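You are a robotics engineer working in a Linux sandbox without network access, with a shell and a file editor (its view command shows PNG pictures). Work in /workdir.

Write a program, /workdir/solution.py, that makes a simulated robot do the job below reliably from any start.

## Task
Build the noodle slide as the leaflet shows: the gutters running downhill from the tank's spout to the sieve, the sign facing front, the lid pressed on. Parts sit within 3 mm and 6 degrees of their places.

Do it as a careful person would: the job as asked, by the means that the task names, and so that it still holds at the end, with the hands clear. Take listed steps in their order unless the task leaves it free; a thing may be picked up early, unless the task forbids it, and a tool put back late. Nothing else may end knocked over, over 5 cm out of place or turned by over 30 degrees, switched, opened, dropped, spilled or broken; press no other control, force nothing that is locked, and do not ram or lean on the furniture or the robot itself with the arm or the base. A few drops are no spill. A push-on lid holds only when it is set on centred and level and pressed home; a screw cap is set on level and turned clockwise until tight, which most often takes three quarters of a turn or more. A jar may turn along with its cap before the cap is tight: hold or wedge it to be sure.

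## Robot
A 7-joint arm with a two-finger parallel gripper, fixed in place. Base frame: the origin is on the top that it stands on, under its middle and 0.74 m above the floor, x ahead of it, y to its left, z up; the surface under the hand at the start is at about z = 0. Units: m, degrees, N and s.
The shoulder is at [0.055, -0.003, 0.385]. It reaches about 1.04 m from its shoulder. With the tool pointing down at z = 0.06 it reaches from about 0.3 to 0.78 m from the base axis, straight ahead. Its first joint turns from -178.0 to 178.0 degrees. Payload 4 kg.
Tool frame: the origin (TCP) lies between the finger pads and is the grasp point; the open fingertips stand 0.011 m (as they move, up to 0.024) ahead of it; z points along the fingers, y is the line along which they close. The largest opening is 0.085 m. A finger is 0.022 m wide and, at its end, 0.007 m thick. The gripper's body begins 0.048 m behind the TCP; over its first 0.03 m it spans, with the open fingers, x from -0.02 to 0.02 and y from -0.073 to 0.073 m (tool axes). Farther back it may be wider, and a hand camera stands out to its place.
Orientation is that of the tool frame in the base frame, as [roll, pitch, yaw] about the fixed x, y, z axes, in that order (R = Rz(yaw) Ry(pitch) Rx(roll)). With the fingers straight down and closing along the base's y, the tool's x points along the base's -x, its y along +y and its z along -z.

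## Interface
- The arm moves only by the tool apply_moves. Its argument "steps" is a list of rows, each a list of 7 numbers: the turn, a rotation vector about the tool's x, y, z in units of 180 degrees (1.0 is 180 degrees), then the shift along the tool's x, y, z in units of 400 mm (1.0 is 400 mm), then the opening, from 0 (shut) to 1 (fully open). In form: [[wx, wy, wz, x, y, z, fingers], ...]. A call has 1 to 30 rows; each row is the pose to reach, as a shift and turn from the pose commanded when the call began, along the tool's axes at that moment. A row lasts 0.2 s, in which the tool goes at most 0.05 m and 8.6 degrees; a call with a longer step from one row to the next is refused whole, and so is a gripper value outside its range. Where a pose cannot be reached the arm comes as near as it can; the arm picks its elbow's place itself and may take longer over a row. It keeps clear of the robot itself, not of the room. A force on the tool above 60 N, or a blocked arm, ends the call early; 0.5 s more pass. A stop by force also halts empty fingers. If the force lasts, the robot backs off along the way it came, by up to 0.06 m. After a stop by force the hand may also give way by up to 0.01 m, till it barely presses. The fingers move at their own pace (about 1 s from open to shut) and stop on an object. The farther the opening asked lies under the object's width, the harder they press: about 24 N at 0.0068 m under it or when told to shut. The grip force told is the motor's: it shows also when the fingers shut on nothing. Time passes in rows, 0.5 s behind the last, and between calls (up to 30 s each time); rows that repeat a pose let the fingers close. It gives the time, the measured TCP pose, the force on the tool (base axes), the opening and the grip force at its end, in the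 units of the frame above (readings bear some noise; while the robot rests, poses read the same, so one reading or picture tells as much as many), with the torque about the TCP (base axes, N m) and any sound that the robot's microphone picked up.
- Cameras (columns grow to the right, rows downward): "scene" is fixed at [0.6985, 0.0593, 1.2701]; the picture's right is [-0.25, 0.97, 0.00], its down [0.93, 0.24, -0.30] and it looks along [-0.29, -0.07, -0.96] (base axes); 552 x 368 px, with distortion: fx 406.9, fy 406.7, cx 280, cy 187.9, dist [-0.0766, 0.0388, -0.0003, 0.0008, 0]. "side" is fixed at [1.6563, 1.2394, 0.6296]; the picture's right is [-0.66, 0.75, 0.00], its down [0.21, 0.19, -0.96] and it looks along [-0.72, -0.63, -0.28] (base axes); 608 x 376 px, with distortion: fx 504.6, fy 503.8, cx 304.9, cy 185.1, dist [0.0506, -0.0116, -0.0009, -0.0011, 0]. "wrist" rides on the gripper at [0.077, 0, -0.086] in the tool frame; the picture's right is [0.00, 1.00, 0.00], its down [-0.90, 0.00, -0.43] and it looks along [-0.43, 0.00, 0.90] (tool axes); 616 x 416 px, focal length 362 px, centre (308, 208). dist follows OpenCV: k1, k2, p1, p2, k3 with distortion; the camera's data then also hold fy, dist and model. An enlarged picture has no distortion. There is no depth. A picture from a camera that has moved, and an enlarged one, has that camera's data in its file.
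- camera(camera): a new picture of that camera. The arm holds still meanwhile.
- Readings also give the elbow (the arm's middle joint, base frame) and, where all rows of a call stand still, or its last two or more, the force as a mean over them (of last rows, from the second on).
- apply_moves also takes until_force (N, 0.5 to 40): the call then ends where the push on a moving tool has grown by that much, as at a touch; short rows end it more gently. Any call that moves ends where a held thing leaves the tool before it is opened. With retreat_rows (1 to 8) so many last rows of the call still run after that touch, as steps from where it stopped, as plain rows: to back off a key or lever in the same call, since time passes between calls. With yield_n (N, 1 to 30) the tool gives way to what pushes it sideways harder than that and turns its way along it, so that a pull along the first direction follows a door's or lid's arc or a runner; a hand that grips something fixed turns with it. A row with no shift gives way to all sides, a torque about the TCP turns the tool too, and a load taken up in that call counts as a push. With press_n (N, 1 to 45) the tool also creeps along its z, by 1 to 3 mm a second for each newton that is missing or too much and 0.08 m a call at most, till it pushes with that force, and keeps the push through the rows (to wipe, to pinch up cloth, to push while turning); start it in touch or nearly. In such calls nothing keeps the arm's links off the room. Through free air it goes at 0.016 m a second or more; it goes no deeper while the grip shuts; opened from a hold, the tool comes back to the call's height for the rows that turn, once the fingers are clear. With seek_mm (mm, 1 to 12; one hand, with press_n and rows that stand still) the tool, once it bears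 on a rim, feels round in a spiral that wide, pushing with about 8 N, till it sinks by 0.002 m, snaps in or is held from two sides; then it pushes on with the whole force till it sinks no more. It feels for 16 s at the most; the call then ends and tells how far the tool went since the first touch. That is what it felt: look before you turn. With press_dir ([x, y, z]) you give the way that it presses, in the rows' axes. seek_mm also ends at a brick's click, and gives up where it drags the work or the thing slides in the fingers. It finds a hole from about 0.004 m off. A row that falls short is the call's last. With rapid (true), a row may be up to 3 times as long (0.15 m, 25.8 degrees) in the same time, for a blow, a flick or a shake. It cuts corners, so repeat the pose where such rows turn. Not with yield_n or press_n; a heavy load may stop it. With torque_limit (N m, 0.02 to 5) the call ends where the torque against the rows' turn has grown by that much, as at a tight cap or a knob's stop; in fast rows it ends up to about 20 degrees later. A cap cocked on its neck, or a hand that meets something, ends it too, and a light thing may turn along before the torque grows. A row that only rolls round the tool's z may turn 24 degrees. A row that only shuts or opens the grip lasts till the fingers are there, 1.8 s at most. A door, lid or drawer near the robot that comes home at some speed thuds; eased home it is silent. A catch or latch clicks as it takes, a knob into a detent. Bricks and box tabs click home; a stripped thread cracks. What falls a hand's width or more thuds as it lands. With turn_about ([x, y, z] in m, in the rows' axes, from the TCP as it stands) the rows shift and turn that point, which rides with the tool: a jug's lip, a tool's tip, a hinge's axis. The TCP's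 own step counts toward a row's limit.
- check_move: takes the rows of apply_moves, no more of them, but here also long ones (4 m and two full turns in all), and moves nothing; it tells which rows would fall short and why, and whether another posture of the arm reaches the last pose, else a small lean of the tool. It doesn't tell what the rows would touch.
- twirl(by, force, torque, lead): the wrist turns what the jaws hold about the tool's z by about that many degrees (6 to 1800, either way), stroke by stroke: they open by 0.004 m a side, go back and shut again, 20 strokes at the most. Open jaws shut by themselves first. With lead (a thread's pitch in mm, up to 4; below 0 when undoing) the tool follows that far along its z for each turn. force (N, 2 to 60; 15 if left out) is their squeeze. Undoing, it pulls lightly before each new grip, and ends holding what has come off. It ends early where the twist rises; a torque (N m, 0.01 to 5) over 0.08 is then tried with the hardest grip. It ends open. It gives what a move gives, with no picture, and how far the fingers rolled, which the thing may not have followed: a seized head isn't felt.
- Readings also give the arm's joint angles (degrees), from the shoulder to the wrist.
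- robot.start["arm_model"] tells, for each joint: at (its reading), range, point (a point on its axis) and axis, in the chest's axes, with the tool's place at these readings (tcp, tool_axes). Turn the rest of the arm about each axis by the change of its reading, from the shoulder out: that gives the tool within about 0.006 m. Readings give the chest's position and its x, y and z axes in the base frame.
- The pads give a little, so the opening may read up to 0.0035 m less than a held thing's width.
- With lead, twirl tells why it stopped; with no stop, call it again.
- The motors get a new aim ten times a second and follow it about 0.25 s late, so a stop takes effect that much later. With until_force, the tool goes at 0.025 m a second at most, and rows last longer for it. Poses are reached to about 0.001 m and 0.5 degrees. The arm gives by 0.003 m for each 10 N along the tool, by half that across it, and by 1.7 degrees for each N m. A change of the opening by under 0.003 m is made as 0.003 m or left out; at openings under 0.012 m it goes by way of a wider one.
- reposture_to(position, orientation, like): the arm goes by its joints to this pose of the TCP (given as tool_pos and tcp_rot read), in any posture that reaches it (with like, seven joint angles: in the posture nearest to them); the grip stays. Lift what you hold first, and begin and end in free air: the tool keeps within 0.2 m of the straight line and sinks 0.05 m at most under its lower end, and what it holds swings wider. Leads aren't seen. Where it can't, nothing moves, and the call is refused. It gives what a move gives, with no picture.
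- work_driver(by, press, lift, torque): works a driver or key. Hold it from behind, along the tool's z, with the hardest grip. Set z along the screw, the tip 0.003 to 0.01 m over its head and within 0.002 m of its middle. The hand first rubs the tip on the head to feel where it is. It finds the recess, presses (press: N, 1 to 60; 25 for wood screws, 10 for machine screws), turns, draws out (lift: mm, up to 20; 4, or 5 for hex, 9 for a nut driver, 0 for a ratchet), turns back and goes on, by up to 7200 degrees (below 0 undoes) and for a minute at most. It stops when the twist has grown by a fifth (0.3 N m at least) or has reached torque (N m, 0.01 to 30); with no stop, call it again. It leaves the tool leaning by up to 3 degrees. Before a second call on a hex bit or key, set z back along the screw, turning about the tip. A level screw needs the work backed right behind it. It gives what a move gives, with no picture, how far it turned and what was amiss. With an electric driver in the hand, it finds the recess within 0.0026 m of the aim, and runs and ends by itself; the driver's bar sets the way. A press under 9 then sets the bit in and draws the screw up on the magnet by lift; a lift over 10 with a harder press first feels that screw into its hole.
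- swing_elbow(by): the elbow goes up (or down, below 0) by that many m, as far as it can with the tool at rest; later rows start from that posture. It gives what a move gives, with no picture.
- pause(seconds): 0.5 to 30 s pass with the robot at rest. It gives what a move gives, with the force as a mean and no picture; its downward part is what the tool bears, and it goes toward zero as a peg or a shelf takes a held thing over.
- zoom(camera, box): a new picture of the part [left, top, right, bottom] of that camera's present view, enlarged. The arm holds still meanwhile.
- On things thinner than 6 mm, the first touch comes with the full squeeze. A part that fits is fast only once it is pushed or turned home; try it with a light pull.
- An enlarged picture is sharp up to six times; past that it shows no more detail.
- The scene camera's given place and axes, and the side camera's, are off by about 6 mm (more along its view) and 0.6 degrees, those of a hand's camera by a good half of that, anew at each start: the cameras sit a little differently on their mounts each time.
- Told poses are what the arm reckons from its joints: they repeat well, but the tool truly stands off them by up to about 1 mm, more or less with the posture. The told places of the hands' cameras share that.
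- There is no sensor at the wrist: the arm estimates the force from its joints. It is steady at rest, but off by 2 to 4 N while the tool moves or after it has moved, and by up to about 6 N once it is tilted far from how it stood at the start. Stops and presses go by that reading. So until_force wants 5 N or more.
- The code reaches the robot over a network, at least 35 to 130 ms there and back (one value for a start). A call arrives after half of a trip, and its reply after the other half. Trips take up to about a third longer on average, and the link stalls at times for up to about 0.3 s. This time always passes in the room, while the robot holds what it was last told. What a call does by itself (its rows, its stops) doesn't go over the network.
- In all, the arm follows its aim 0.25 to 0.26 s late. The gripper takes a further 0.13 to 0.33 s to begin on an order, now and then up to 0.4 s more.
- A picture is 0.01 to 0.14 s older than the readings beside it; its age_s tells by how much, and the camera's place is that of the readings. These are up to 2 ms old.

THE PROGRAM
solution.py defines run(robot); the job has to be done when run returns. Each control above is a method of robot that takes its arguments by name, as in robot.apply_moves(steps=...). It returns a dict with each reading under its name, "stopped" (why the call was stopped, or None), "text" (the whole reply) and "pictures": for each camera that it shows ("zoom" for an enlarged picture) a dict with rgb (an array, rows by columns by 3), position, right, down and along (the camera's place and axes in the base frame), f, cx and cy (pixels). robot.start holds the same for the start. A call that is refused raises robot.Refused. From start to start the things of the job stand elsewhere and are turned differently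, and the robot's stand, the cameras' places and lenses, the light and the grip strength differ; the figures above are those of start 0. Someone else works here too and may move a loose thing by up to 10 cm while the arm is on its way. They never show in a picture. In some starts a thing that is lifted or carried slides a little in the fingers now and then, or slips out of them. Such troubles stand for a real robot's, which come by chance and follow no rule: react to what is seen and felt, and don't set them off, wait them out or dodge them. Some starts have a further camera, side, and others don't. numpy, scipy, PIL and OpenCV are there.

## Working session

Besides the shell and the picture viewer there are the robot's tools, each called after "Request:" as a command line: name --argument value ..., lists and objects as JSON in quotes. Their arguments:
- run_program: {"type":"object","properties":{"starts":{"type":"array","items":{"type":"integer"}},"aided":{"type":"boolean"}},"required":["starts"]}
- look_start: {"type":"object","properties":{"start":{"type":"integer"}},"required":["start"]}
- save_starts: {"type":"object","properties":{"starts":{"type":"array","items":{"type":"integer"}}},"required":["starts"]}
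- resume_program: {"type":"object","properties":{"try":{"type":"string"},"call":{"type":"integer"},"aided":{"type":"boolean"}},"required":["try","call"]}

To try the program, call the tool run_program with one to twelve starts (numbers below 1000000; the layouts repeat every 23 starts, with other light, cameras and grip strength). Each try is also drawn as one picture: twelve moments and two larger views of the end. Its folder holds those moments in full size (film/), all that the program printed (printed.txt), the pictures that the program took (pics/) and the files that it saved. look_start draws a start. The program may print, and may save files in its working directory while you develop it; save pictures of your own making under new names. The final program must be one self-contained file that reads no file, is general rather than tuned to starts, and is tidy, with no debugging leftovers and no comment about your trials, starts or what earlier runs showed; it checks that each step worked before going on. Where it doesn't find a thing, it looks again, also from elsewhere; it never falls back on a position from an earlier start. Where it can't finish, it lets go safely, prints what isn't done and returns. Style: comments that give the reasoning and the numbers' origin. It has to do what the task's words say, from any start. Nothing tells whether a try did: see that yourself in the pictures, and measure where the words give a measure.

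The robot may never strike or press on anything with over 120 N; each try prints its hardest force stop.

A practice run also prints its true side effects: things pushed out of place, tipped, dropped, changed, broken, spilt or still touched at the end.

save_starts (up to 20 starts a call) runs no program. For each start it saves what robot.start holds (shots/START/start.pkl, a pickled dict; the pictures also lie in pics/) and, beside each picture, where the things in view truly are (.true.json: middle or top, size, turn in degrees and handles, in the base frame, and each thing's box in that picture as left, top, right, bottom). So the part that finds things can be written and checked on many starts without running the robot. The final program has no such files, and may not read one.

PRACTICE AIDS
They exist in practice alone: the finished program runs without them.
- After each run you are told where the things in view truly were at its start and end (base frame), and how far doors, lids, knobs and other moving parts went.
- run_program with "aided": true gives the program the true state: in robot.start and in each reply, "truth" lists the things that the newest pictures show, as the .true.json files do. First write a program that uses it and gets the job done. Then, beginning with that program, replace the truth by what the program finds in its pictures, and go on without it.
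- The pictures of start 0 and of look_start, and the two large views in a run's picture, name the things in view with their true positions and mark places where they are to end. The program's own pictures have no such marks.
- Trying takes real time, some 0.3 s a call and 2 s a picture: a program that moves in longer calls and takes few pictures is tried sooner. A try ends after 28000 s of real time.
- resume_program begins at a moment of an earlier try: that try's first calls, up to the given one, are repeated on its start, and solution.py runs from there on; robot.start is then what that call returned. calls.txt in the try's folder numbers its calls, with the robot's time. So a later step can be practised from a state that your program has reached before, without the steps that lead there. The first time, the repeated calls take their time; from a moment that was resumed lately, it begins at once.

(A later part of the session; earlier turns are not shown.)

```bash
cd /workdir && cat src/a_head.py src/b_shapes.py
```

```text
"""Builds the noodle slide in the leaflet's order.

Every part has a small mesh model. The hand camera finds a part by its colours
and then fits the model's edges to the pictures: on the table, in the fingers
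and in its place. A planner picks a grip that is clear of everything both where
the part is and where it goes. Lengths are in metres unless a comment says mm.
"""
import contextlib
import functools
import heapq
import itertools

import cv2
import numpy as np
from scipy.spatial.transform import Rotation

MM = 0.001
UP = np.array([0.0, 0.0, 1.0])


# ---------------------------------------------------------------- rigid poses

def pose(point=(0, 0, 0), axes=np.eye(3)):
    result = np.zeros((*np.shape(point)[:-1], 4, 4))
    result[..., :3, :3], result[..., :3, 3], result[..., 3, 3] = axes, point, 1
    return result


def shift(x=0.0, y=0.0, z=0.0):
    return pose((x, y, z))


def turn(axis, degrees):
    first, second = {"x": (1, 2), "y": (2, 0), "z": (0, 1)}[axis]
    result, sine = np.eye(4), np.sin(np.radians(degrees))
    result[first, first] = result[second, second] = np.cos(np.radians(degrees))
    result[second, first], result[first, second] = sine, -sine
    return result


def inverse(frame):
    return pose(-frame[:3, :3].T @ frame[:3, 3], frame[:3, :3].T)


def apply(frame, points):
    return points @ frame[:3, :3].T + frame[:3, 3]


def nudge(vector):
    """The pose of a small shift and rotation vector; or the poses, for rows of them."""
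    return pose(vector[..., :3], Rotation.from_rotvec(vector[..., 3:]).as_matrix())


def twist(frame):
    return np.r_[frame[:3, 3], Rotation.from_matrix(frame[:3, :3]).as_rotvec()]


def apart(a, b):
    """Distance and angle in degrees between two poses."""
    step = twist(inverse(a) @ b)
    return np.linalg.norm(step[:3]), np.degrees(np.linalg.norm(step[3:]))


def between(a, b, share):
    return a @ nudge(twist(inverse(a) @ b) * share)


def lean(frame):
    """The angle in degrees between a frame's z and the vertical."""
    return np.degrees(np.arccos(np.clip(frame[2, 2], -1, 1)))


def raised(frame, height):
    return shift(z=height) @ frame


def unit(vectors):
    return vectors / np.maximum(np.linalg.norm(vectors, axis=-1, keepdims=True), 1e-12)


def wrap(degrees):
    return (degrees + 180) % 360 - 180


# --------------------------------------------------------------------- shapes
# Sizes are in mm, measured by fitting these models to close-up pictures.

TABLE, WOOD, CREAM, GREEN, NODE, BROWN, WHITE, BLUE, WEAVE, HOLE, PAPER, PRINT, UNKNOWN = range(13)


class Shape:
    """A coloured mesh for the camera, and boxes and tubes for clearance checks."""

    def __init__(self, name, turns=1):
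        self.name = name
        self.turns = turns  # symmetry about z: it looks the same this often in a turn (0: round)
        self.vertices, self.faces, self.colours, self.solids = [], [], [], []

    def sweep(self, rings, colours, frame=np.eye(4)):
        """Joins rings of points by four-sided faces."""
        rings = np.array(rings, float) * MM
        count, size = rings.shape[:2]
        first = sum(map(len, self.vertices))
        ring, at = np.meshgrid(np.arange(count - 1) * size, np.arange(size), indexing="ij")
        after = (at + 1) % size
        corners = np.stack([ring + at, ring + after, ring + size + after, ring + size + at], -1)
        colours = np.array(colours)
        self.vertices.append(apply(frame, rings.reshape(-1, 3)))
        self.faces.append(first + corners.reshape(-1, 4))
        self.colours.append(np.broadcast_to(
            colours[:, None] if colours.ndim == 1 else colours, ring.shape).ravel())
        return self

    def lathe(self, profile, colours, frame=np.eye(4), sides=32):
        """A round body from (radius, height) pairs."""
        angles = np.arange(sides) * 2 * np.pi / sides
        # Corners stand out by as much as the flats fall short of the circle.
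        circle = np.c_[np.cos(angles), np.sin(angles)] * 2 / (1 + np.cos(np.pi / sides))
        return self.sweep([np.c_[r * circle, np.full(sides, z)] for r, z in profile], colours, frame)

    def prism(self, profile, colours, frame=np.eye(4)):
        """A four-sided body from (half length, half width, height) triples."""
        return self.sweep([[(a, b, z), (-a, b, z), (-a, -b, z), (a, -b, z)] for a, b, z in profile],
                          colours, frame)

    def block(self, a, b, low, high, colours, frame=np.eye(4)):
        self.prism([(0, 0, low), (a, b, low), (a, b, high), (0, 0, high)], colours, frame)
        return self.solid_box(a, b, low, high, frame)

    def patch(self, a, b, colour, frame):
        """A flat mark on a face, such as the mouth of a hole."""
        return self.prism([(a, b, 0.02), (0, 0, 0.02)], colour, frame)

    def solid_box(self, a, b, low, high, frame=np.eye(4)):
        centre = frame @ shift(z=(low + high) / 2 * MM)
        self.solids.append((centre, np.array([a, b, (high - low) / 2]) * MM, False))
        return self

    def solid_tube(self, inner, outer, low, high, frame=np.eye(4)):
        centre = frame @ shift(z=(low + high) / 2 * MM)
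        middle, half = ((outer + inner) / 2, (outer - inner) / 2) if inner else (0, outer)
        self.solids.append((centre, np.array([middle, half, (high - low) / 2]) * MM, True))
        return self

    def finish(self):
        """Lists the edges with the two faces that meet in each."""
        self.vertices, self.faces, self.colours = map(
            np.concatenate, (self.vertices, self.faces, self.colours))
        quads = self.vertices[self.faces]
        self.normals = unit(np.cross(quads[:, 2] - quads[:, 0], quads[:, 3] - quads[:, 1]))
        sides = {}
        for face, corners in enumerate(self.faces):
            for ends in zip(corners, np.roll(corners, -1)):
                sides.setdefault(tuple(sorted(ends)), []).append(face)
        edges = np.array([(*ends, faces[0], faces[-1]) for ends, faces in sides.items()])
        length = np.linalg.norm(self.vertices[edges[:, 0]] - self.vertices[edges[:, 1]], axis=1)
        self.edges = edges[length > 0.1 * MM]
        left, right = self.edges[:, 2], self.edges[:, 3]
        # An edge shows where the surface bends by over 25 degrees, changes colour or ends.
        self.marked = (((self.normals[left] * self.normals[right]).sum(1) < 0.9)
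                       | (self.colours[left] != self.colours[right]) | (left == right))
        low, high = self.vertices.min(0), self.vertices.max(0)
        self.centre, self.height = (low + high) / 2, high[2]
        self.radius = np.linalg.norm(self.vertices - self.centre, axis=1).max()
        return self

    def balls(self):
        """Rows of (x, y, z, radius) that fill the solids, for checks of a moving body."""
        def spread(reach, radius):
            return np.linspace(-reach, reach, 1 + int(np.ceil(2 * reach / max(1.3 * radius, 6 * MM))))

        result = []
        for frame, (a, b, c), round_ in self.solids:
            radius = min(b, c) if round_ else min(a, b, c, 10 * MM)
            if round_:
                ring = a + b - radius
                angles = spread(np.pi * ring, radius) / max(ring, 1e-9)
                points = [(ring * np.cos(angle), ring * np.sin(angle), z)
                          for angle in angles for z in spread(c - radius, radius / 2)]
            else:
                points = list(itertools.product(*(spread(half - radius, radius) for half in (a, b, c))))
            result.append(np.c_[apply(frame, np.array(points)), np.full(len(points), radius)])
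        return np.concatenate(result)


def at_mm(x=0.0, y=0.0, z=0.0):
    return shift(x * MM, y * MM, z * MM)


# The board's x runs along it, away from the tank; its inscribed front faces -y.
BOARD_TOP = 26
POLE_HOLES = {1: (-40, -75.5), 2: (105, -75.5), 3: (165, 17.5),
              4: (70, 77.5), 5: (-75, 77.5), 6: (-187, 77.5)}
SIGN_HOLE = (-85, 7.5)
CUP_RINGS = ((-5, 2.5), (85, 2.5))
TUB_RING = (-148, -63.7)
RACK_TOP = 22
RACK_HOLES = [(x, y) for x in (-90, -30, 30) for y in (-30, 30)]
RACK_SIGN_HOLE = (95, 30)
TENON = 15  # every peg is this long, and ends in a 3 mm taper
GUTTER_RIM = at_mm(z=40.3) @ turn("y", 5)  # the channel falls by 5 degrees towards +x


def board_shape():
    shape = Shape("board").block(220, 127.5, 0, BOARD_TOP, WOOD)
    for hole in POLE_HOLES.values():
        shape.patch(7.2, 7.2, HOLE, at_mm(*hole, BOARD_TOP))
    shape.patch(5.2, 5.2, HOLE, at_mm(*SIGN_HOLE, BOARD_TOP))
    for centre, inner, outer in [(c, 25.5, 29.9) for c in CUP_RINGS] + [(TUB_RING, 56.1, 61)]:
        frame = at_mm(*centre, BOARD_TOP)
        shape.lathe([(outer, 0), (outer, 5.5), (inner, 5.5), (inner, 0)], BROWN, frame)
        shape.solid_tube(inner, outer, 0, 6, frame)
    return shape.finish()


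def rack_shape():
    shape = Shape("rack").block(115, 55, 0, RACK_TOP, WOOD)
    for hole in RACK_HOLES:
        shape.patch(7.7, 7.7, HOLE, at_mm(*hole, RACK_TOP))
    shape.patch(5.7, 5.7, HOLE, at_mm(*RACK_SIGN_HOLE, RACK_TOP))
    return shape.solid_box(137, 11, 0, 6).finish()  # with the tabs that screw it down


def pole_shape(rings):
    top = 35 + 40 * rings
    shape = Shape(f"{rings}-ring pole", turns=4)
    shape.prism([(0, 0, 0), (5.2, 5.2, 0), (7, 7, 3), (7, 7, TENON)], CREAM)
    shape.prism([(7, 7, top - TENON), (7, 7, top - 3), (5.2, 5.2, top), (0, 0, top)], CREAM)
    profile = [(0, TENON), (13.7, TENON), (14.45, TENON + 0.8)]
    for ring in range(rings):
        profile += [(14.45, 36.2 + 40 * ring), (14.7, 37.5 + 40 * ring), (14.45, 38.8 + 40 * ring)]
    profile += [(14.45, top - TENON - 0.8), (13.7, top - TENON), (0, top - TENON)]
    shape.lathe(profile, [GREEN] * 2 + [GREEN, NODE, NODE] * rings + [GREEN] * 3, sides=24)
    return shape.solid_tube(0, 14.7, TENON, top - TENON).solid_box(7, 7, 0, top).finish()


def gutter_shape():
    angles = np.linspace(np.pi, 0, 13)
    rings = [[(x, r * np.cos(a), -r * np.sin(a)) for x, r in ((-85, 18), (85, 18), (85, 22), (-85, 22))]
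             for a in angles]
    rings = [[np.mean(rings[0], 0)] * 4] + rings + [[np.mean(rings[-1], 0)] * 4]
    colours = [[CREAM] * 4] + [[CREAM, CREAM, GREEN, CREAM]] * 12 + [[CREAM] * 4]
    shape = Shape("gutter").sweep(rings, colours, GUTTER_RIM)
    # The high end is closed by a dark green wall.
    wall = [[(x, r * np.cos(a), 0.05 - r * np.sin(a) - (0 if r else 8)) for a in angles]
            for x, r in ((-84, 0), (-84, 19), (-78, 19), (-78, 0))]
    shape.sweep(wall, GREEN, GUTTER_RIM).block(17, 17, 0, 20, WOOD)
    for angle in range(-72, 73, 36):
        shape.solid_box(85, 6.3, -21.8, -17.6, GUTTER_RIM @ turn("x", angle))
    return shape.solid_box(3, 15, -14, 0, GUTTER_RIM @ at_mm(-81)).finish()


def tank_shape():
    spout = at_mm(29, 0, 31.5) @ turn("y", 101.5)
    shape = Shape("tank").block(17, 17, 0, 20, WOOD)
    shape.lathe([(0, 20), (28, 20), (28, 80), (23.9, 80), (23.9, 25), (0, 25)], GREEN)
    shape.lathe([(0, -4), (5, -4), (5, 27.7), (0, 27.7)], CREAM, spout, sides=16)
    return shape.solid_tube(0, 28, 20, 80).solid_tube(0, 5, 0, 28, spout).finish()


def lid_shape():
    profile = [(0, 0), (21.2, 0), (24, 4), (24, 7), (28.9, 7), (28.9, 12), (8.9, 12),
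               (8.9, 26.6), (7.4, 28.1), (0, 28.1)]
    shape = Shape("lid", turns=0).lathe(profile, [WOOD] * 6 + [BROWN] * 3)
    return shape.solid_tube(0, 24, 0, 7).solid_tube(0, 29, 7, 12).solid_tube(0, 9, 12, 28).finish()


def sign_shape():
    """Its two faces are lettered alike and look along y, as the board's front does."""
    shape = Shape("sign", turns=2).prism([(0, 0, 0), (3.2, 3.2, 0), (5, 5, 3), (5, 5, TENON)], BROWN)
    shape.block(11.8, 11.6, TENON, 22.8, BROWN).block(5.7, 5.5, 22.8, 65.3, BROWN)
    shape.prism([(0, 0, 65.3), (19.9, 5.85, 65.3), (19.9, 5.85, 173.8), (19.9, 5.2, 174.8), (0, 0, 174.8)], BLUE)
    shape.solid_box(19.9, 5.85, 65.3, 174.8)
    for side in (0, 180):
        face = turn("z", side) @ at_mm(y=-5.85) @ turn("x", 90)
        shape.patch(19.8, 3, WHITE, face @ at_mm(y=68.4)).patch(9, 42, PRINT, face @ at_mm(y=127))
    return shape.solid_box(5, 5, 0, TENON).finish()


def cup_shape():
    wall = [(24.45, z) for z in (0, 12.1, 13.8, 24, 35.9, 40, 41.7, 48)]
    profile = [(0, 0), *wall, (20.85, 48), (20.85, 5.2), (0, 5.2)]
    shape = Shape("cup", turns=0).lathe(profile, [WHITE] + [WHITE, BLUE] * 3 + [WHITE] * 4)
    return shape.solid_tube(20.8, 24.5, 0, 48).solid_tube(0, 24, 0, 5).finish()


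def tub_shape():
    profile = [(0, 0), (55, 0), (55, 10.6), (55, 13.2), (55, 26.6), (55, 29.2), (55, 36), (49.8, 36),
               (49.8, 5), (0, 5)]
    shape = Shape("tub", turns=0).lathe(profile, [WOOD, WOOD, BROWN, WOOD, BROWN] + [WOOD] * 4)
    return shape.solid_tube(49.8, 55, 0, 36).solid_tube(0, 55, 0, 5).finish()


def sieve_shape():
    profile = [(0, 0), (36.2, 0), (46, 22), (55.8, 22), (55.8, 36), (51.7, 36), (51.7, 26), (43.8, 26),
               (33.9, 4), (0, 4)]
    shape = Shape("sieve", turns=0).lathe(profile, WEAVE)
    shape.solid_tube(51.7, 55.8, 22, 36).solid_tube(43, 55, 22, 26)
    return shape.solid_tube(34, 44, 4, 22).solid_tube(0, 37, 0, 4).finish()


def leaflet_shape():
    """A sheet that leans back on a strut, with its foot along y."""
    sheet = at_mm(z=4) @ turn("y", -28)
    shape = Shape("leaflet").block(1, 209, 0, 305, PAPER, sheet)
    return shape.solid_box(60, 209, 0, 100, at_mm(x=-120)).finish()


def stand_shape():
    """The plate, pedestal, first link and post of the robot's own stand."""
    shape = Shape("stand").block(103, 173, 75, 101, UNKNOWN, at_mm(22.5, 42.5))
    for x, y, radius, high in ((60, 0, 80, 75), (60, 0, 50, 440), (-44, 169, 28, 1000)):
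        shape.lathe([(radius, 0), (radius, high), (0, high)], UNKNOWN, at_mm(x, y), sides=16)
        shape.solid_tube(0, radius, 0, high, at_mm(x, y))
    return shape.finish()


def finger_swing(gap):
    """The angle from the tool's z (radians) of the 57 mm links on which the fingers swing."""
    return np.arcsin((gap / 2 - 5.3) / 57.15)


def fingertip(gap):
    """How far the tips stand ahead of the TCP."""
    return 24.3 - 57.15 * (1 - np.cos(finger_swing(gap)))


@functools.cache
def hand_shape(gap, shut):
    """The hand in the tool frame; its pads reach as far as they will when shut to `shut`."""
    shape, tip, half = Shape("hand"), fingertip(gap), gap / 2
    # The outer links fold like elbows, so the hand stays over 120 mm wide when it is shut.
    crank = 0.58 - finger_swing(gap)
    joints = np.array([(30.6, -83.5), (30.6 + 32 * np.cos(crank), -83.5 + 32 * np.sin(crank)),
                       (half + 25, tip - 51)])
    for side in (np.eye(4), turn("z", 180)):
        shape.block(11, 3.75, tip - 37, fingertip(shut), UNKNOWN, side @ at_mm(y=half + 3.75))
        shape.block(8, 3, tip - 37, tip - 6, UNKNOWN, side @ at_mm(y=half + 8))
        shape.block(14, 9, tip - 54, tip - 34, UNKNOWN, side @ at_mm(y=half + 9))
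        shape.block(20, 9, -60, tip - 48, UNKNOWN, side @ at_mm(y=half + 20))
        for start, along in zip(joints, np.diff(joints, axis=0)):
            frame = side @ at_mm(0, *start) @ turn("x", -np.degrees(np.arctan2(*along)))
            shape.block(14, 7, -7, np.hypot(*along) + 7, UNKNOWN, frame)
    shape.block(20, max(half + 20, 38), -90, min(tip - 52, -48), UNKNOWN)
    shape.solid_tube(0, 41, -190, -70).solid_tube(0, 48, -330, -130)  # the wrist
    shape.solid_box(25, 23, -125, -77, at_mm(x=78))  # the camera
    shape.solid_box(48, 49, -166, -124, at_mm(x=48)).solid_box(12, 21, -123, -79, at_mm(x=-47))
    return shape.finish()


LEAFLET, STAND = leaflet_shape(), stand_shape()
BOARD, RACK, GUTTER, TANK, LID = board_shape(), rack_shape(), gutter_shape(), tank_shape(), lid_shape()
SIGN, CUP, TUB, SIEVE = sign_shape(), cup_shape(), tub_shape(), sieve_shape()
POLES = {rings: pole_shape(rings) for rings in range(1, 7)}
```

```bash
cd /workdir && cat src/c_space.py src/d_grips.py
```

```text
# ---------------------------------------------------------- reach and clearance

SHOULDER = np.array([0.06, 0.0, 0.385])  # this and the links' lengths are from arm_model
UPPER_ARM, FOREARM, WRIST_TO_TCP = 0.4208, 0.3143, 0.3095
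# Shoulder to wrist: the elbow's limits allow 0.243 to 0.735.
SHORTEST, LONGEST = 0.25, 0.724
MOST_BEND, MOST_ROLL = 114, 168  # the wrist's last two joints stop at 117 and 175 degrees
# From the wrist on; at the elbow this includes how far it may stand beside its usual place.
ARM_RADII = np.interp(range(13), (0, 6, 12), (0.055, 0.085, 0.06))
FAR = 0.03  # gaps wider than this are all equally good
STRIDE = np.array([2.5, 0.02, 0.02, 4, 4, 8])  # in each of polar's numbers, some 20 mm of movement


class Thing:
    """A shape with a pose. A part that is built in has a carrier, and moves with that."""

    def __init__(self, shape, frame=np.eye(4), fallen=False):
        self.shape, self.frame, self.carrier = shape, frame, None
        self.fallen = fallen  # if so, it may lean on something
        self.close_up = False  # whether close pictures from two sides have shown it here

    @property
    def pose(self):
        return self.carrier.pose @ self.frame if self.carrier else self.frame

    @pose.setter
    def pose(self, frame):
        self.frame = inverse(self.carrier.pose) @ frame if self.carrier else frame

    @property
    def middle(self):
        return apply(self.pose, self.shape.centre)

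    def moves_with(self, other):
        return self is other or bool(self.carrier) and self.carrier.moves_with(other)


class Obstacles:
    """The solids of some things, ready for many distance checks. Movable ones may be in a plan's way, at a price."""

    def __init__(self, things, movable=()):
        self.prices = np.array([10 if thing in movable else np.inf for thing in things])
        solids = [(thing.pose @ frame, half, round_, owner) for owner, thing in enumerate(things)
                  for frame, half, round_ in thing.shape.solids]
        frames, self.halves, self.round, self.owners = map(np.array, zip(*solids))
        self.axes, self.centres = frames[:, :3, :3], frames[:, :3, 3]
        self.own_stand = np.array([thing.shape is STAND for thing in things])
        bounds = self.halves.copy()
        bounds[self.round, :2] = bounds[self.round, :2].sum(1, keepdims=True)
        self.bounds = np.einsum("sij,sj->si", np.abs(self.axes), bounds)

    def distances(self, centres, margin):
        """From each solid within `margin` of the points to each point, and whose those solids are."""
        low, high = centres.min(0) - margin, centres.max(0) + margin
        near = ((self.centres + self.bounds > low) & (self.centres - self.bounds < high)).all(1)
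        local = (centres - self.centres[near, None]) @ self.axes[near]
        halves, round_ = self.halves[near, None], self.round[near]
        beyond = np.abs(local) - halves
        off_wall = np.hypot(local[round_, :, 0], local[round_, :, 1]) - halves[round_, :, 0]
        beyond[round_, :, 0] = -1
        beyond[round_, :, 1] = np.abs(off_wall) - halves[round_, :, 1]
        return np.linalg.norm(np.maximum(beyond, 0), axis=2) + np.minimum(beyond.max(2), 0), self.owners[near]

    def ball_gaps(self, centres, radii):
        """For each thing, its least distance to any of the balls, up to FAR."""
        distances, owners = self.distances(centres, radii.max() + FAR)
        result = np.full(len(self.own_stand), FAR)
        np.minimum.at(result, owners, (distances - radii).min(1, initial=FAR))
        return result

    def overlap(self, thing):
        """The share of a thing that lies inside these."""
        return (self.distances(apply(thing.pose, thing.shape.balls[:, :3]), 0)[0] < 0).any(0).mean()

    def part_gaps(self, shape, frame):
        return self.ball_gaps(apply(frame, shape.balls[:, :3]), shape.balls[:, 3])

    def gaps(self, tool, hand, load=None):
        """The same for the hand, the arm and `load`, a thing posed in the tool frame."""
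        elbow, wrist = elbow_and_wrist(tool)
        links = np.r_[np.linspace(wrist, elbow, 7), np.linspace(elbow, SHOULDER, 9)[1:-2]]
        # The robot swings its elbow clear of its own stand by itself.
        result = np.where(self.own_stand, FAR, self.ball_gaps(links, ARM_RADII))
        result = np.minimum(result, self.part_gaps(hand, tool))
        return np.minimum(result, self.part_gaps(load.shape, tool @ load.pose)) if load else result


def elbow_and_wrist(tools):
    """Where these joints are with the elbow straight up, the arm's usual posture."""
    wrist = tools[..., :3, 3] - WRIST_TO_TCP * tools[..., :3, 2]
    span = np.linalg.norm(wrist - SHOULDER, axis=-1, keepdims=True)
    along = (wrist - SHOULDER) / span
    foot = (UPPER_ARM ** 2 - FOREARM ** 2 + span ** 2) / (2 * span)
    upward = unit(UP - along * along[..., 2:])
    return SHOULDER + foot * along + np.sqrt(np.maximum(UPPER_ARM ** 2 - foot ** 2, 0)) * upward, wrist


def polar(tools):
    """Tool poses as the arm sees them: the wrist's bearing and distance, the TCP's height,
    then the tool's tilt (two numbers) and spin relative to the plane of the arm."""
    wrist = tools[..., :3, 3] - WRIST_TO_TCP * tools[..., :3, 2] - SHOULDER
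    bearing = np.arctan2(wrist[..., 1], wrist[..., 0])
    axes = Rotation.from_rotvec(-bearing[..., None] * UP).as_matrix() @ tools[..., :3, :3]
    hinge = np.cross(-UP, axes[..., 2])
    tilt = unit(hinge) * np.arccos(np.clip(-axes[..., 2, 2:], -1, 1))
    upright = Rotation.from_rotvec(-tilt).as_matrix() @ axes
    spin = np.degrees(np.arctan2(upright[..., 1, 0], upright[..., 0, 0]))
    return np.stack([np.degrees(bearing), np.hypot(wrist[..., 0], wrist[..., 1]), tools[..., 2, 3],
                     np.degrees(tilt[..., 0]), np.degrees(tilt[..., 1]), spin], -1)


def unpolar(numbers):
    """The inverse of polar; the wrist is moved in or out as far as the arm's reach demands."""
    numbers = np.asarray(numbers, float)
    bearing, tilt, spin = (Rotation.from_rotvec(vector, degrees=True) for vector in (
        numbers[..., :1] * UP, numbers[..., 3:] * [1, 1, 0], numbers[..., 5:] * UP))
    axes = (bearing * tilt * spin).as_matrix() * [1, -1, -1]
    rise = numbers[..., 2] - WRIST_TO_TCP * axes[..., 2, 2] - SHOULDER[2]
    limits = (np.sqrt(np.maximum(span ** 2 - rise ** 2, 0.01)) for span in (SHORTEST, LONGEST))
    wrist = SHOULDER + bearing.apply(np.stack([np.clip(numbers[..., 1], *limits), 0 * rise, rise], -1))
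    return pose(wrist + WRIST_TO_TCP * axes[..., 2], axes)


def wrist_angles(tools):
    """The wrist's bend, the part of it that is towards the base, and the last joint's roll."""
    elbow, wrist = elbow_and_wrist(tools)
    forearm, (x, y, z) = unit(wrist - elbow), np.moveaxis(tools[..., :3, :3], -1, 0)
    hinge, ahead = np.cross(forearm, z), (forearm * z).sum(-1)
    return np.degrees([np.arctan2(np.linalg.norm(hinge, axis=-1), ahead),
                       np.arctan2((hinge * unit(np.cross(UP, wrist - SHOULDER))).sum(-1), ahead),
                       np.arctan2((hinge * x).sum(-1), -(hinge * y).sum(-1))])


def leeways(tools):
    """How far the arm is from its limits: in its stretch (mm), the wrist's two stops and its roll.

    One of those stops is the straight wrist: passing it, the wrist may flip over.
    """
    span = np.linalg.norm(elbow_and_wrist(tools)[1] - SHOULDER, axis=-1)
    (bend, inward, roll), spin = wrist_angles(tools), polar(tools)[..., 5]
    roll = np.maximum(np.abs(spin), np.abs(spin + wrap(roll - spin)))
    return np.array([np.minimum(span - SHORTEST, LONGEST - span) / MM, MOST_BEND - bend, inward,
                     MOST_ROLL - roll])


def strain(tools):
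    """A cost for awkward tool poses, infinite for those out of reach."""
    stretch, _, inward, roll = spare = leeways(tools)
    bearing, _, _, tilt_x, tilt_y, spin = np.moveaxis(np.abs(polar(tools)), -1, 0)
    # Some 45 degrees before the roll's end, the arm starts to swing its elbow sideways.
    cost = (np.hypot(tilt_x, tilt_y) / 40 + tilt_x / 80 + spin / 300 + np.maximum(48 - roll, 0) / 12
            + np.maximum(20 - inward, 0) / 20 + np.maximum(30 - stretch, 0) / 30)
    # Right at a limit, a pose may turn out to be beyond it once the part's true seat in the hand is known.
    cost = cost + 8 * np.clip(1 - spare.min(0) / 8, 0, 1)
    return np.where((spare.min(0) > 0) & (bearing < 135), cost, np.inf)


def line(start, end, step=0.01):
    """Poses from `start` to `end`, about `step` or 2 degrees apart, without the first."""
    distance, angle = apart(start, end)
    count = 1 + int(max(distance / step, angle / 2))
    return [between(start, end, share) for share in np.linspace(0, 1, count + 1)[1:]]


def stations(first, last, stride=STRIDE / 2):
    return np.linspace(first, last, 2 + int(np.abs((last - first) / stride).max()))


def wander(first, last, passable):
    """The corners of a way between two polar poses: trees of random moves grow from both till they meet."""
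    def clear(point):
        return passable(unpolar([point]))

    def grow(tree, target):
        way = tree[np.linalg.norm(([way[-1] for way in tree] - target) / STRIDE, axis=1).argmin()]
        ways = [way + [point] for point in itertools.takewhile(clear, stations(way[-1], target)[1:])]
        tree += ways
        return ways[-1] if ways else way

    low, high = np.minimum(first, last) - 6 * STRIDE, np.maximum(first, last) + 6 * STRIDE
    high[2], trees, random = 0.6, ([[first]], [[last]]), np.random.default_rng(0)
    for order in (1, -1) * 300:
        ours, theirs = trees[::order]
        way = grow(ours, random.uniform(low, high))
        rest = grow(theirs, way[-1])
        if np.allclose(way[-1], rest[-1]):
            corners = (way + rest[-2::-1])[::order]
            for at in range(len(corners) - 2, 0, -1):
                if all(map(clear, stations(corners[at - 1], corners[at + 1]))):
                    del corners[at]
            return corners
    return None


def route(start, end, hand, load, obstacles, area, lowest):
    """Legs of a way between two poses: up, round the base and down again.

    Takes the best such way that keeps 25 mm clear, or else 12 mm; failing that, any way round.
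    """
    def passable(tools, margin=0.015, slope=0.03):
        # Close to either end, the way needn't be roomier than that end is.
        return (leeways(tools).T > least_leeways).all() and all(
            (obstacles.gaps(tool, hand, load) >= np.minimum(margin, np.minimum(
                *(gaps + slope * apart(tool, at)[0] for at, gaps in ends)))).all() for tool in tools)

    def arc(level, bulge, climb):
        """At this level, wider by `bulge` half way; `climb` is the share of it on which it is still rising."""
        shares = np.linspace(0, 1, max(len(stations(first, last, STRIDE)), 25 * bool(climb)))
        numbers = first + shares[:, None] * (last - first)
        numbers[:, 1] += bulge * np.sin(np.pi * shares)
        rise = np.linspace(max(level, first[2]), max(level, last[2]), len(shares)) - first[2]
        numbers[:, 2] = first[2] + rise * np.interp(shares, (0, climb), (0, 1))
        return unpolar(numbers)

    def cost(way):
        """Low and direct is best. A load is carried where a fall couldn't take it out of reach,
        over the table's open edges or up to the robot's base: things bounce about a third of their fall."""
        level, bulge, climb = way
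        if not load:
            return level + 0.5 * abs(bulge)
        x, y, z = path = (np.r_[[start], arc(*way), [end]] @ load.pose @ [*load.shape.centre, 1])[:, :3].T
        room = np.min([area[1, 0] - x, y - area[0, 1], area[1, 1] - y, np.hypot(x, y) - 0.15], 0)
        risks, lengths = np.exp(-room / (0.02 + np.abs(z) / 3)), np.linalg.norm(np.diff(path), axis=0)
        return level + 0.5 * abs(bulge) + 0.1 * climb + 3 * (risks[1:] + risks[:-1]) @ lengths

    first, last = polar(start), polar(end)
    ends = [(tool, obstacles.gaps(tool, hand, load) - MM) for tool in (start, end)]
    least_leeways = np.minimum(leeways(np.array([start, end])).min(1), 0) - 1
    levels = np.arange(max(min(first[2], last[2]), lowest), 0.64, 0.03)
    ways = sorted(itertools.product(levels, (0, 0.04, -0.04, 0.08, -0.08, -0.13, 0.16), (0, 0.4)[:1 + bool(load)]),
                  key=cost)
    for margin, way in itertools.product((0.025, 0.012), ways):
        tools = arc(*way)
        passed = [*tools[1:-1], *line(start, tools[0], 0.02), *line(end, tools[-1], 0.02)]
        if passable(np.array(passed), margin, 4 * margin):
            return [line(start, tools[0]), list(tools[1:]), line(tools[-1], end)]
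    corners = wander(first, last, passable)
    return corners and [list(unpolar(stations(a, b))) for a, b in zip(corners, corners[1:])]


# ---------------------------------------------------------------------- grips

TOUCH = 0.5 * MM  # a smaller gap counts as a touch
HOVER = 0.075  # backed off this far, the hand has its grasp point mid-picture
# The corners of the camera, the wrist and the fingertips: one of them is first to meet the table.
HAND_CORNERS = np.array([[103, 0, -77], [-59, 0, -79], [10, 0, 20], [-10, 0, 20]]) * MM
LENS = np.array([77, 0, -86]) * MM  # along x, it sees from 4 degrees to -55 degrees off the tool's z


class Grip:
    """The tool's pose in a part's frame, with the part's width and the opening to come in with (mm)."""

    def __init__(self, frame, width, opening, cost=0.0):
        self.pose, self.width, self.opening, self.cost = frame, width, opening, cost

    @property
    def hand(self):
        return hand_shape(self.opening, round(self.width))


def pinches(point, width, depth, headings, pitches, rolls=(0,), margins=(9, 4), cost=0.0):
    """Grips from above at `point`, which lies `depth` behind the fingertips.

    The heading is the camera's side; the pitch turns the hand about its closing line.
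    """
    result = []
    for heading, pitch, roll, margin in itertools.product(headings, pitches, rolls, margins):
        frame = (at_mm(*point) @ turn("z", heading) @ turn("x", 180 + roll) @ turn("y", pitch)
                 @ at_mm(z=depth - fingertip(width)))
        extra = abs(roll) / 15 + (margins[0] - margin) / 6
        result.append(Grip(frame, width, round(min(width + 2 * margin, 85)), cost + extra))
    return result


def top_grips(shape):
    """Grips for a part that stands upright, without those that its symmetry gives."""
    slight = (0, -8, 8, -16, 16, -24, 24, -32, 32)
    steep = slight + (-45, 45, -60, 60, -75, 75, -90, 90)
    if shape is CUP:
        return pinches((0, 0, 33), 49, 15, [0], steep)
    if shape is TANK:
        # With the spout on the camera's side, the tank's turn can be seen in the hand.
        return [grip for heading in range(-180, 180, 15) for grip in pinches(
            (0, 0, 62), 56, 16, [heading], steep, cost=max(abs(heading) - 40, 0) / 40)]
    if shape is LID:
        return [grip for depth in (5, 3) for grip in pinches(
            (0, 0, 20), 17.8, depth, [0], slight, cost=(5 - depth) / 4)]
    if shape in (TUB, SIEVE):
        # Both are wider than the hand opens, so it pinches the wall; the sieve's is 10 mm deep.
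        radius, width, height, depths = (52.4, 5.2, 26, [10]) if shape is TUB else (53.7, 4.1, 32, [4, 2])
        return [grip for depth in depths for grip in pinches(
            (radius, 0, height), width, depth, (90, -90), slight, margins=(7, 4), cost=(depths[0] - depth) / 4)]
    if shape is GUTTER:
        # Taken a little towards the camera's end, that end stays in the picture.
        return [grip for side in (1, -1) for grip in pinches(
            apply(GUTTER_RIM, np.array([side * 12 * MM, 0, 0])) / MM, 44, 15, [90 - side * 90], slight,
            rolls=(0, -8, 8, -16, 16, -24, 24), margins=(7, 3))]
    if shape is SIGN:
        # It stands close beside the highest gutter; held by its very top, the hand stays above that.
        tops = [grip for depth in (11, 7, 3) for grip in pinches(
            (0, 0, 165), 39.8, depth, [90], range(-24, 25, 4), cost=(11 - depth) / 10)]
        sites = itertools.product(((152, 0), (120, 0.3), (90, 0.6)), (14, 6, 3), ((39.8, 90), (11.7, 0)))
        return tops + [grip for (height, cost), depth, (width, heading) in sites for grip in pinches(
            (0, 0, height), width, depth, [heading], range(-105, 106, 15), cost=cost + (14 - depth) / 20)]
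    return [grip for depth in (16, 9) for grip in pinches(
        (0, 0, shape.height / MM - TENON - 17), 29, depth, range(0, 90, 15), steep, cost=(16 - depth) / 10)]


def side_grips(shape):
    """Grips from all sides, for a part that has fallen over."""
    walls = []
    if shape is GUTTER:  # across the channel, or by the foot
        sites = [((x, 0, 37 - x / 11), 44, [8], (0, 180), abs(x) / 40 - 0.3) for x in (-66, -40, -12, 12, 40, 66)]
        sites += [((0, y, z), 34, (8, 2), (90, 270), 0.3) for y in (-10, 0, 10) for z in (3, 6)]
        sites += [((0, 0, 8), 34, [6], (0, 180), 0.3)]
        # With no room on both sides, it is pinched by one wall; a side wall leans out by 13 degrees there.
        frames = [GUTTER_RIM @ at_mm(x) @ turn("z", side) @ turn("x", -13) @ at_mm(y=20)
                  for x in (-40, 0, 40) for side in (0, 180)] + [GUTTER_RIM @ at_mm(-81, 0, -5) @ turn("z", 90)]
        walls = [Grip(frame @ grip.pose, grip.width, grip.opening, grip.cost) for frame in frames for grip in pinches(
            (0, 0, 0), 5.3, 4, (0, 180), range(-60, 61, 15), margins=(5, 3), cost=3)]
    elif shape is LID:  # by the knob, or across the disc
        sites = [((0, 0, 20), 17.8, [4], [0], 0)] + [((0, 0, z), 57.8, (8, 4), [0], 1) for z in (9.5, 14)]
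    elif shape is SIEVE:  # across its bottom
        sites = [((0, 0, 5), 77, (8, 4), [0], 1)]
    elif shape is CUP:
        sites = [((0, 0, height), 49, (12, 6), [0], 0) for height in (14, 24, 34)]
    elif shape is TANK:
        sites = [((0, 0, height), 56, (12, 6), range(0, 360, 15), 0) for height in (48, 62)]
    elif shape.turns == 4:  # held far from its middle, a lying pole may swing in the fingers
        middle = shape.height / MM / 2
        sites = [((0, 0, middle + lever), 29, (10, 5), range(0, 90, 15), lever / 60)
                 for lever in np.arange(0, middle - 22, 30)]
    else:
        sites = []
    return walls + [grip for point, width, depths, headings, cost in sites for depth in depths for grip in pinches(
        point, width, depth, headings, range(-180, 180, 15), cost=0.3 + cost + (depths[0] - depth) / 10)]


@functools.cache
def grips(shape, upright):
    """The grips for which the open hand can slide over the part without touching it."""
    part = Obstacles([Thing(shape)])
    return [grip for grip in top_grips(shape) + ([] if upright else side_grips(shape))
            if all(part.part_gaps(grip.hand, grip.pose @ shift(z=-back))[0] > TOUCH
                   for back in (0, 0.02, 0.045, HOVER))]


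def either_end_up(shape, frame):
    """A pole's two ends are alike, so it has two poses where any other part has one."""
    return [frame, frame @ shift(z=shape.height) @ turn("x", 180)] if shape.turns == 4 else [frame]


@functools.cache
def symmetries(shape):
    """The turns that bring a part onto itself; for a round part, one every 15 degrees."""
    count = shape.turns or 24
    return np.array([end @ turn("z", 360 * step / count)
                     for end in either_end_up(shape, np.eye(4)) for step in range(count)])


def nearest_alike(shape, frame, reference):
    """Of the poses that look like `frame`, the one turned most like `reference`."""
    frame = max(either_end_up(shape, frame), key=lambda end: end[:3, 2] @ reference[:3, 2])
    step = inverse(frame) @ reference
    angle = np.degrees(np.arctan2(step[1, 0] - step[0, 1], step[0, 0] + step[1, 1]))
    return frame @ turn("z", round(angle * shape.turns / 360) * 360 / shape.turns if shape.turns else angle)


def reach(tools, seat):
    """The strain at these grasp poses and on the way in; infinite where the hand is in the table."""
    tilts = np.degrees(np.arccos(np.clip(-tools[..., 2, 2], -1, 1)))
    above = (tools[..., 2, :3] @ HAND_CORNERS.T).min(-1) + tools[..., 2, 3] > 0
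    above &= tilts < seat.most_tilt
    costs = np.full(above.shape, np.inf)
    if above.any():
        costs[above] = np.maximum(strain(tools[above]), strain(tools[above] @ shift(z=-HOVER)))
    return costs + seat.tilt_cost * np.maximum(tilts - 20, 0)


def room(tool, grip, obstacles):
    """How close the hand comes to each thing on its way in to `tool`, and up from there."""
    gaps, back = 0.02, tool @ shift(z=-HOVER)
    for frame in (tool, tool @ shift(z=-0.02), tool @ shift(z=-0.045), back, raised(tool, 0.03),
                  raised(tool, 0.08), raised(back, 0.08)):
        gaps = np.minimum(gaps, obstacles.gaps(frame, grip.hand))
        if np.isinf(obstacles.prices[gaps < TOUCH]).any():
            break
    return gaps


def crowding(tool, grip, obstacles):
    gaps = room(tool, grip, obstacles)
    return np.where(gaps < TOUCH, obstacles.prices, 3 * (1 - gaps / 0.02) ** 3).sum()


def overhead(shape, frame, obstacles):
    """For each thing, whether a part would run into it on its way up from `frame`."""
    at_rest, *lifted = (obstacles.part_gaps(shape, raised(frame, height)) for height in np.arange(5) * 0.02)
    return np.min(lifted, 0) < np.minimum(at_rest, 0) - 3 * MM


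def hidden(point, tool, obstacles):
    """1 if the point is outside the hand camera's picture, 0.4 if it is behind something, else 0."""
    x, _, z = apply(inverse(tool), point) - LENS
    if not -52 < np.degrees(np.arctan2(x, z)) < 1:
        return 1.0
    sight = np.linspace(apply(tool, LENS), point, 25)[:-2]
    return 0.4 * (obstacles.distances(sight, 0.01)[0].min(initial=1) < 3 * MM)


class Seat:
    """A place for a part: what carries it, where in that thing's frame, and how deep it goes in (mm).

    A part that is let go leaning comes to rest in another seat, `rest`.
    """

    def __init__(self, carrier, frame, depth=0, cost=0.0, rest=None):
        self.carrier, self.frame, self.depth, self.cost = carrier, frame, depth, cost
        self.rest = rest or self
        self.most_tilt = 38 if carrier.shape is TANK and depth else 107  # the lid is pressed from above
        # Over the board, a tilted hand brings the arm down among the poles.
        self.tilt_cost = 0.1 if carrier.shape is BOARD else 0.0

    @property
    def pose(self):
        return self.carrier.pose @ self.frame


def plan(shape, choices, start, goals, stops, obstacles, shunned):
    """The cheapest way to bring a part from `start` (None: it is held) to one of the goals.

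    It may be put down at up to two of the stops for a new grip. Returns the cost, the first grip, the
    first seat and the part's turn in that seat; or None. Reach is cheap to judge and clearance is
    not, so clearance is worked out only along the way that is best on what is known so far.
    """
    seats = [Seat(Thing(shape), np.eye(4) if start is None else start, cost=np.inf), *goals, *stops]
    arrived = [seat in goals for seat in seats]
    rests = [seats.index(seat if seat in goals else seat.rest) for seat in seats]
    seat_costs, grip_costs = (np.array([each.cost for each in group]) for group in (seats, choices))
    holds = symmetries(shape) @ np.array([grip.pose for grip in choices])[:, None]
    costs = np.array([reach(seat.pose @ holds, seat) for seat in seats])  # by seat, grip and symmetry
    known = np.zeros(costs.shape, bool)
    if start is None:
        costs[0], known[0] = 0, True
    least = costs.min(2)
    while True:
        # Backwards from the goals: for each grip the best seat, then for each seat the best grip.
        ahead, tables = np.full(len(seats), np.inf), []
        for _ in range(3 if stops else 1):
            putting = least + (np.where(arrived, 0, ahead) + seat_costs)[:, None]
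            taking = least[rests] + grip_costs + putting.min(0)
            ahead = taking.min(1)
            tables.append((taking.argmin(1), putting.argmin(0)))
        if ahead[0] == np.inf:
            return None
        at, way = 0, []
        for best_grip, best_seat in reversed(tables):
            if not arrived[at]:
                which = best_grip[at]
                way += [(row, which, costs[row, which].argmin()) for row in (rests[at], best_seat[which])]
                at = best_seat[which]
        if all(known[entry] for entry in way):
            (_, which, first), (at, _, second) = way[:2]
            grip = Grip(holds[which, first], choices[which].width, choices[which].opening)
            return ahead[0], grip, seats[at], symmetries(shape)[second] @ inverse(symmetries(shape)[first])
        at, which, variant = entry = next(entry for entry in way if not known[entry])
        if not known[at].any():
            costs[at] += obstacles.prices[overhead(shape, seats[at].pose, obstacles)].sum()
            least[at] = costs[at].min(1)
        part, tool = seats[at].pose @ symmetries(shape)[variant], seats[at].pose @ holds[which, variant]
        costs[entry] += crowding(tool, choices[which], obstacles) + 1.5 * sum(
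            distance < 0.04 and angle < 25 for distance, angle in (apart(tool, other) for other in shunned))
        # The camera has to see the part and, above all, the end of it that goes into a seat.
        costs[entry] += 3 * hidden(apply(part, shape.centre), tool, obstacles)
        costs[entry] += 6 * (seats[at].depth == TENON) * hidden(apply(part, 0.03 * UP), tool, obstacles)
        known[entry], least[at, which] = True, costs[at, which].min()
```

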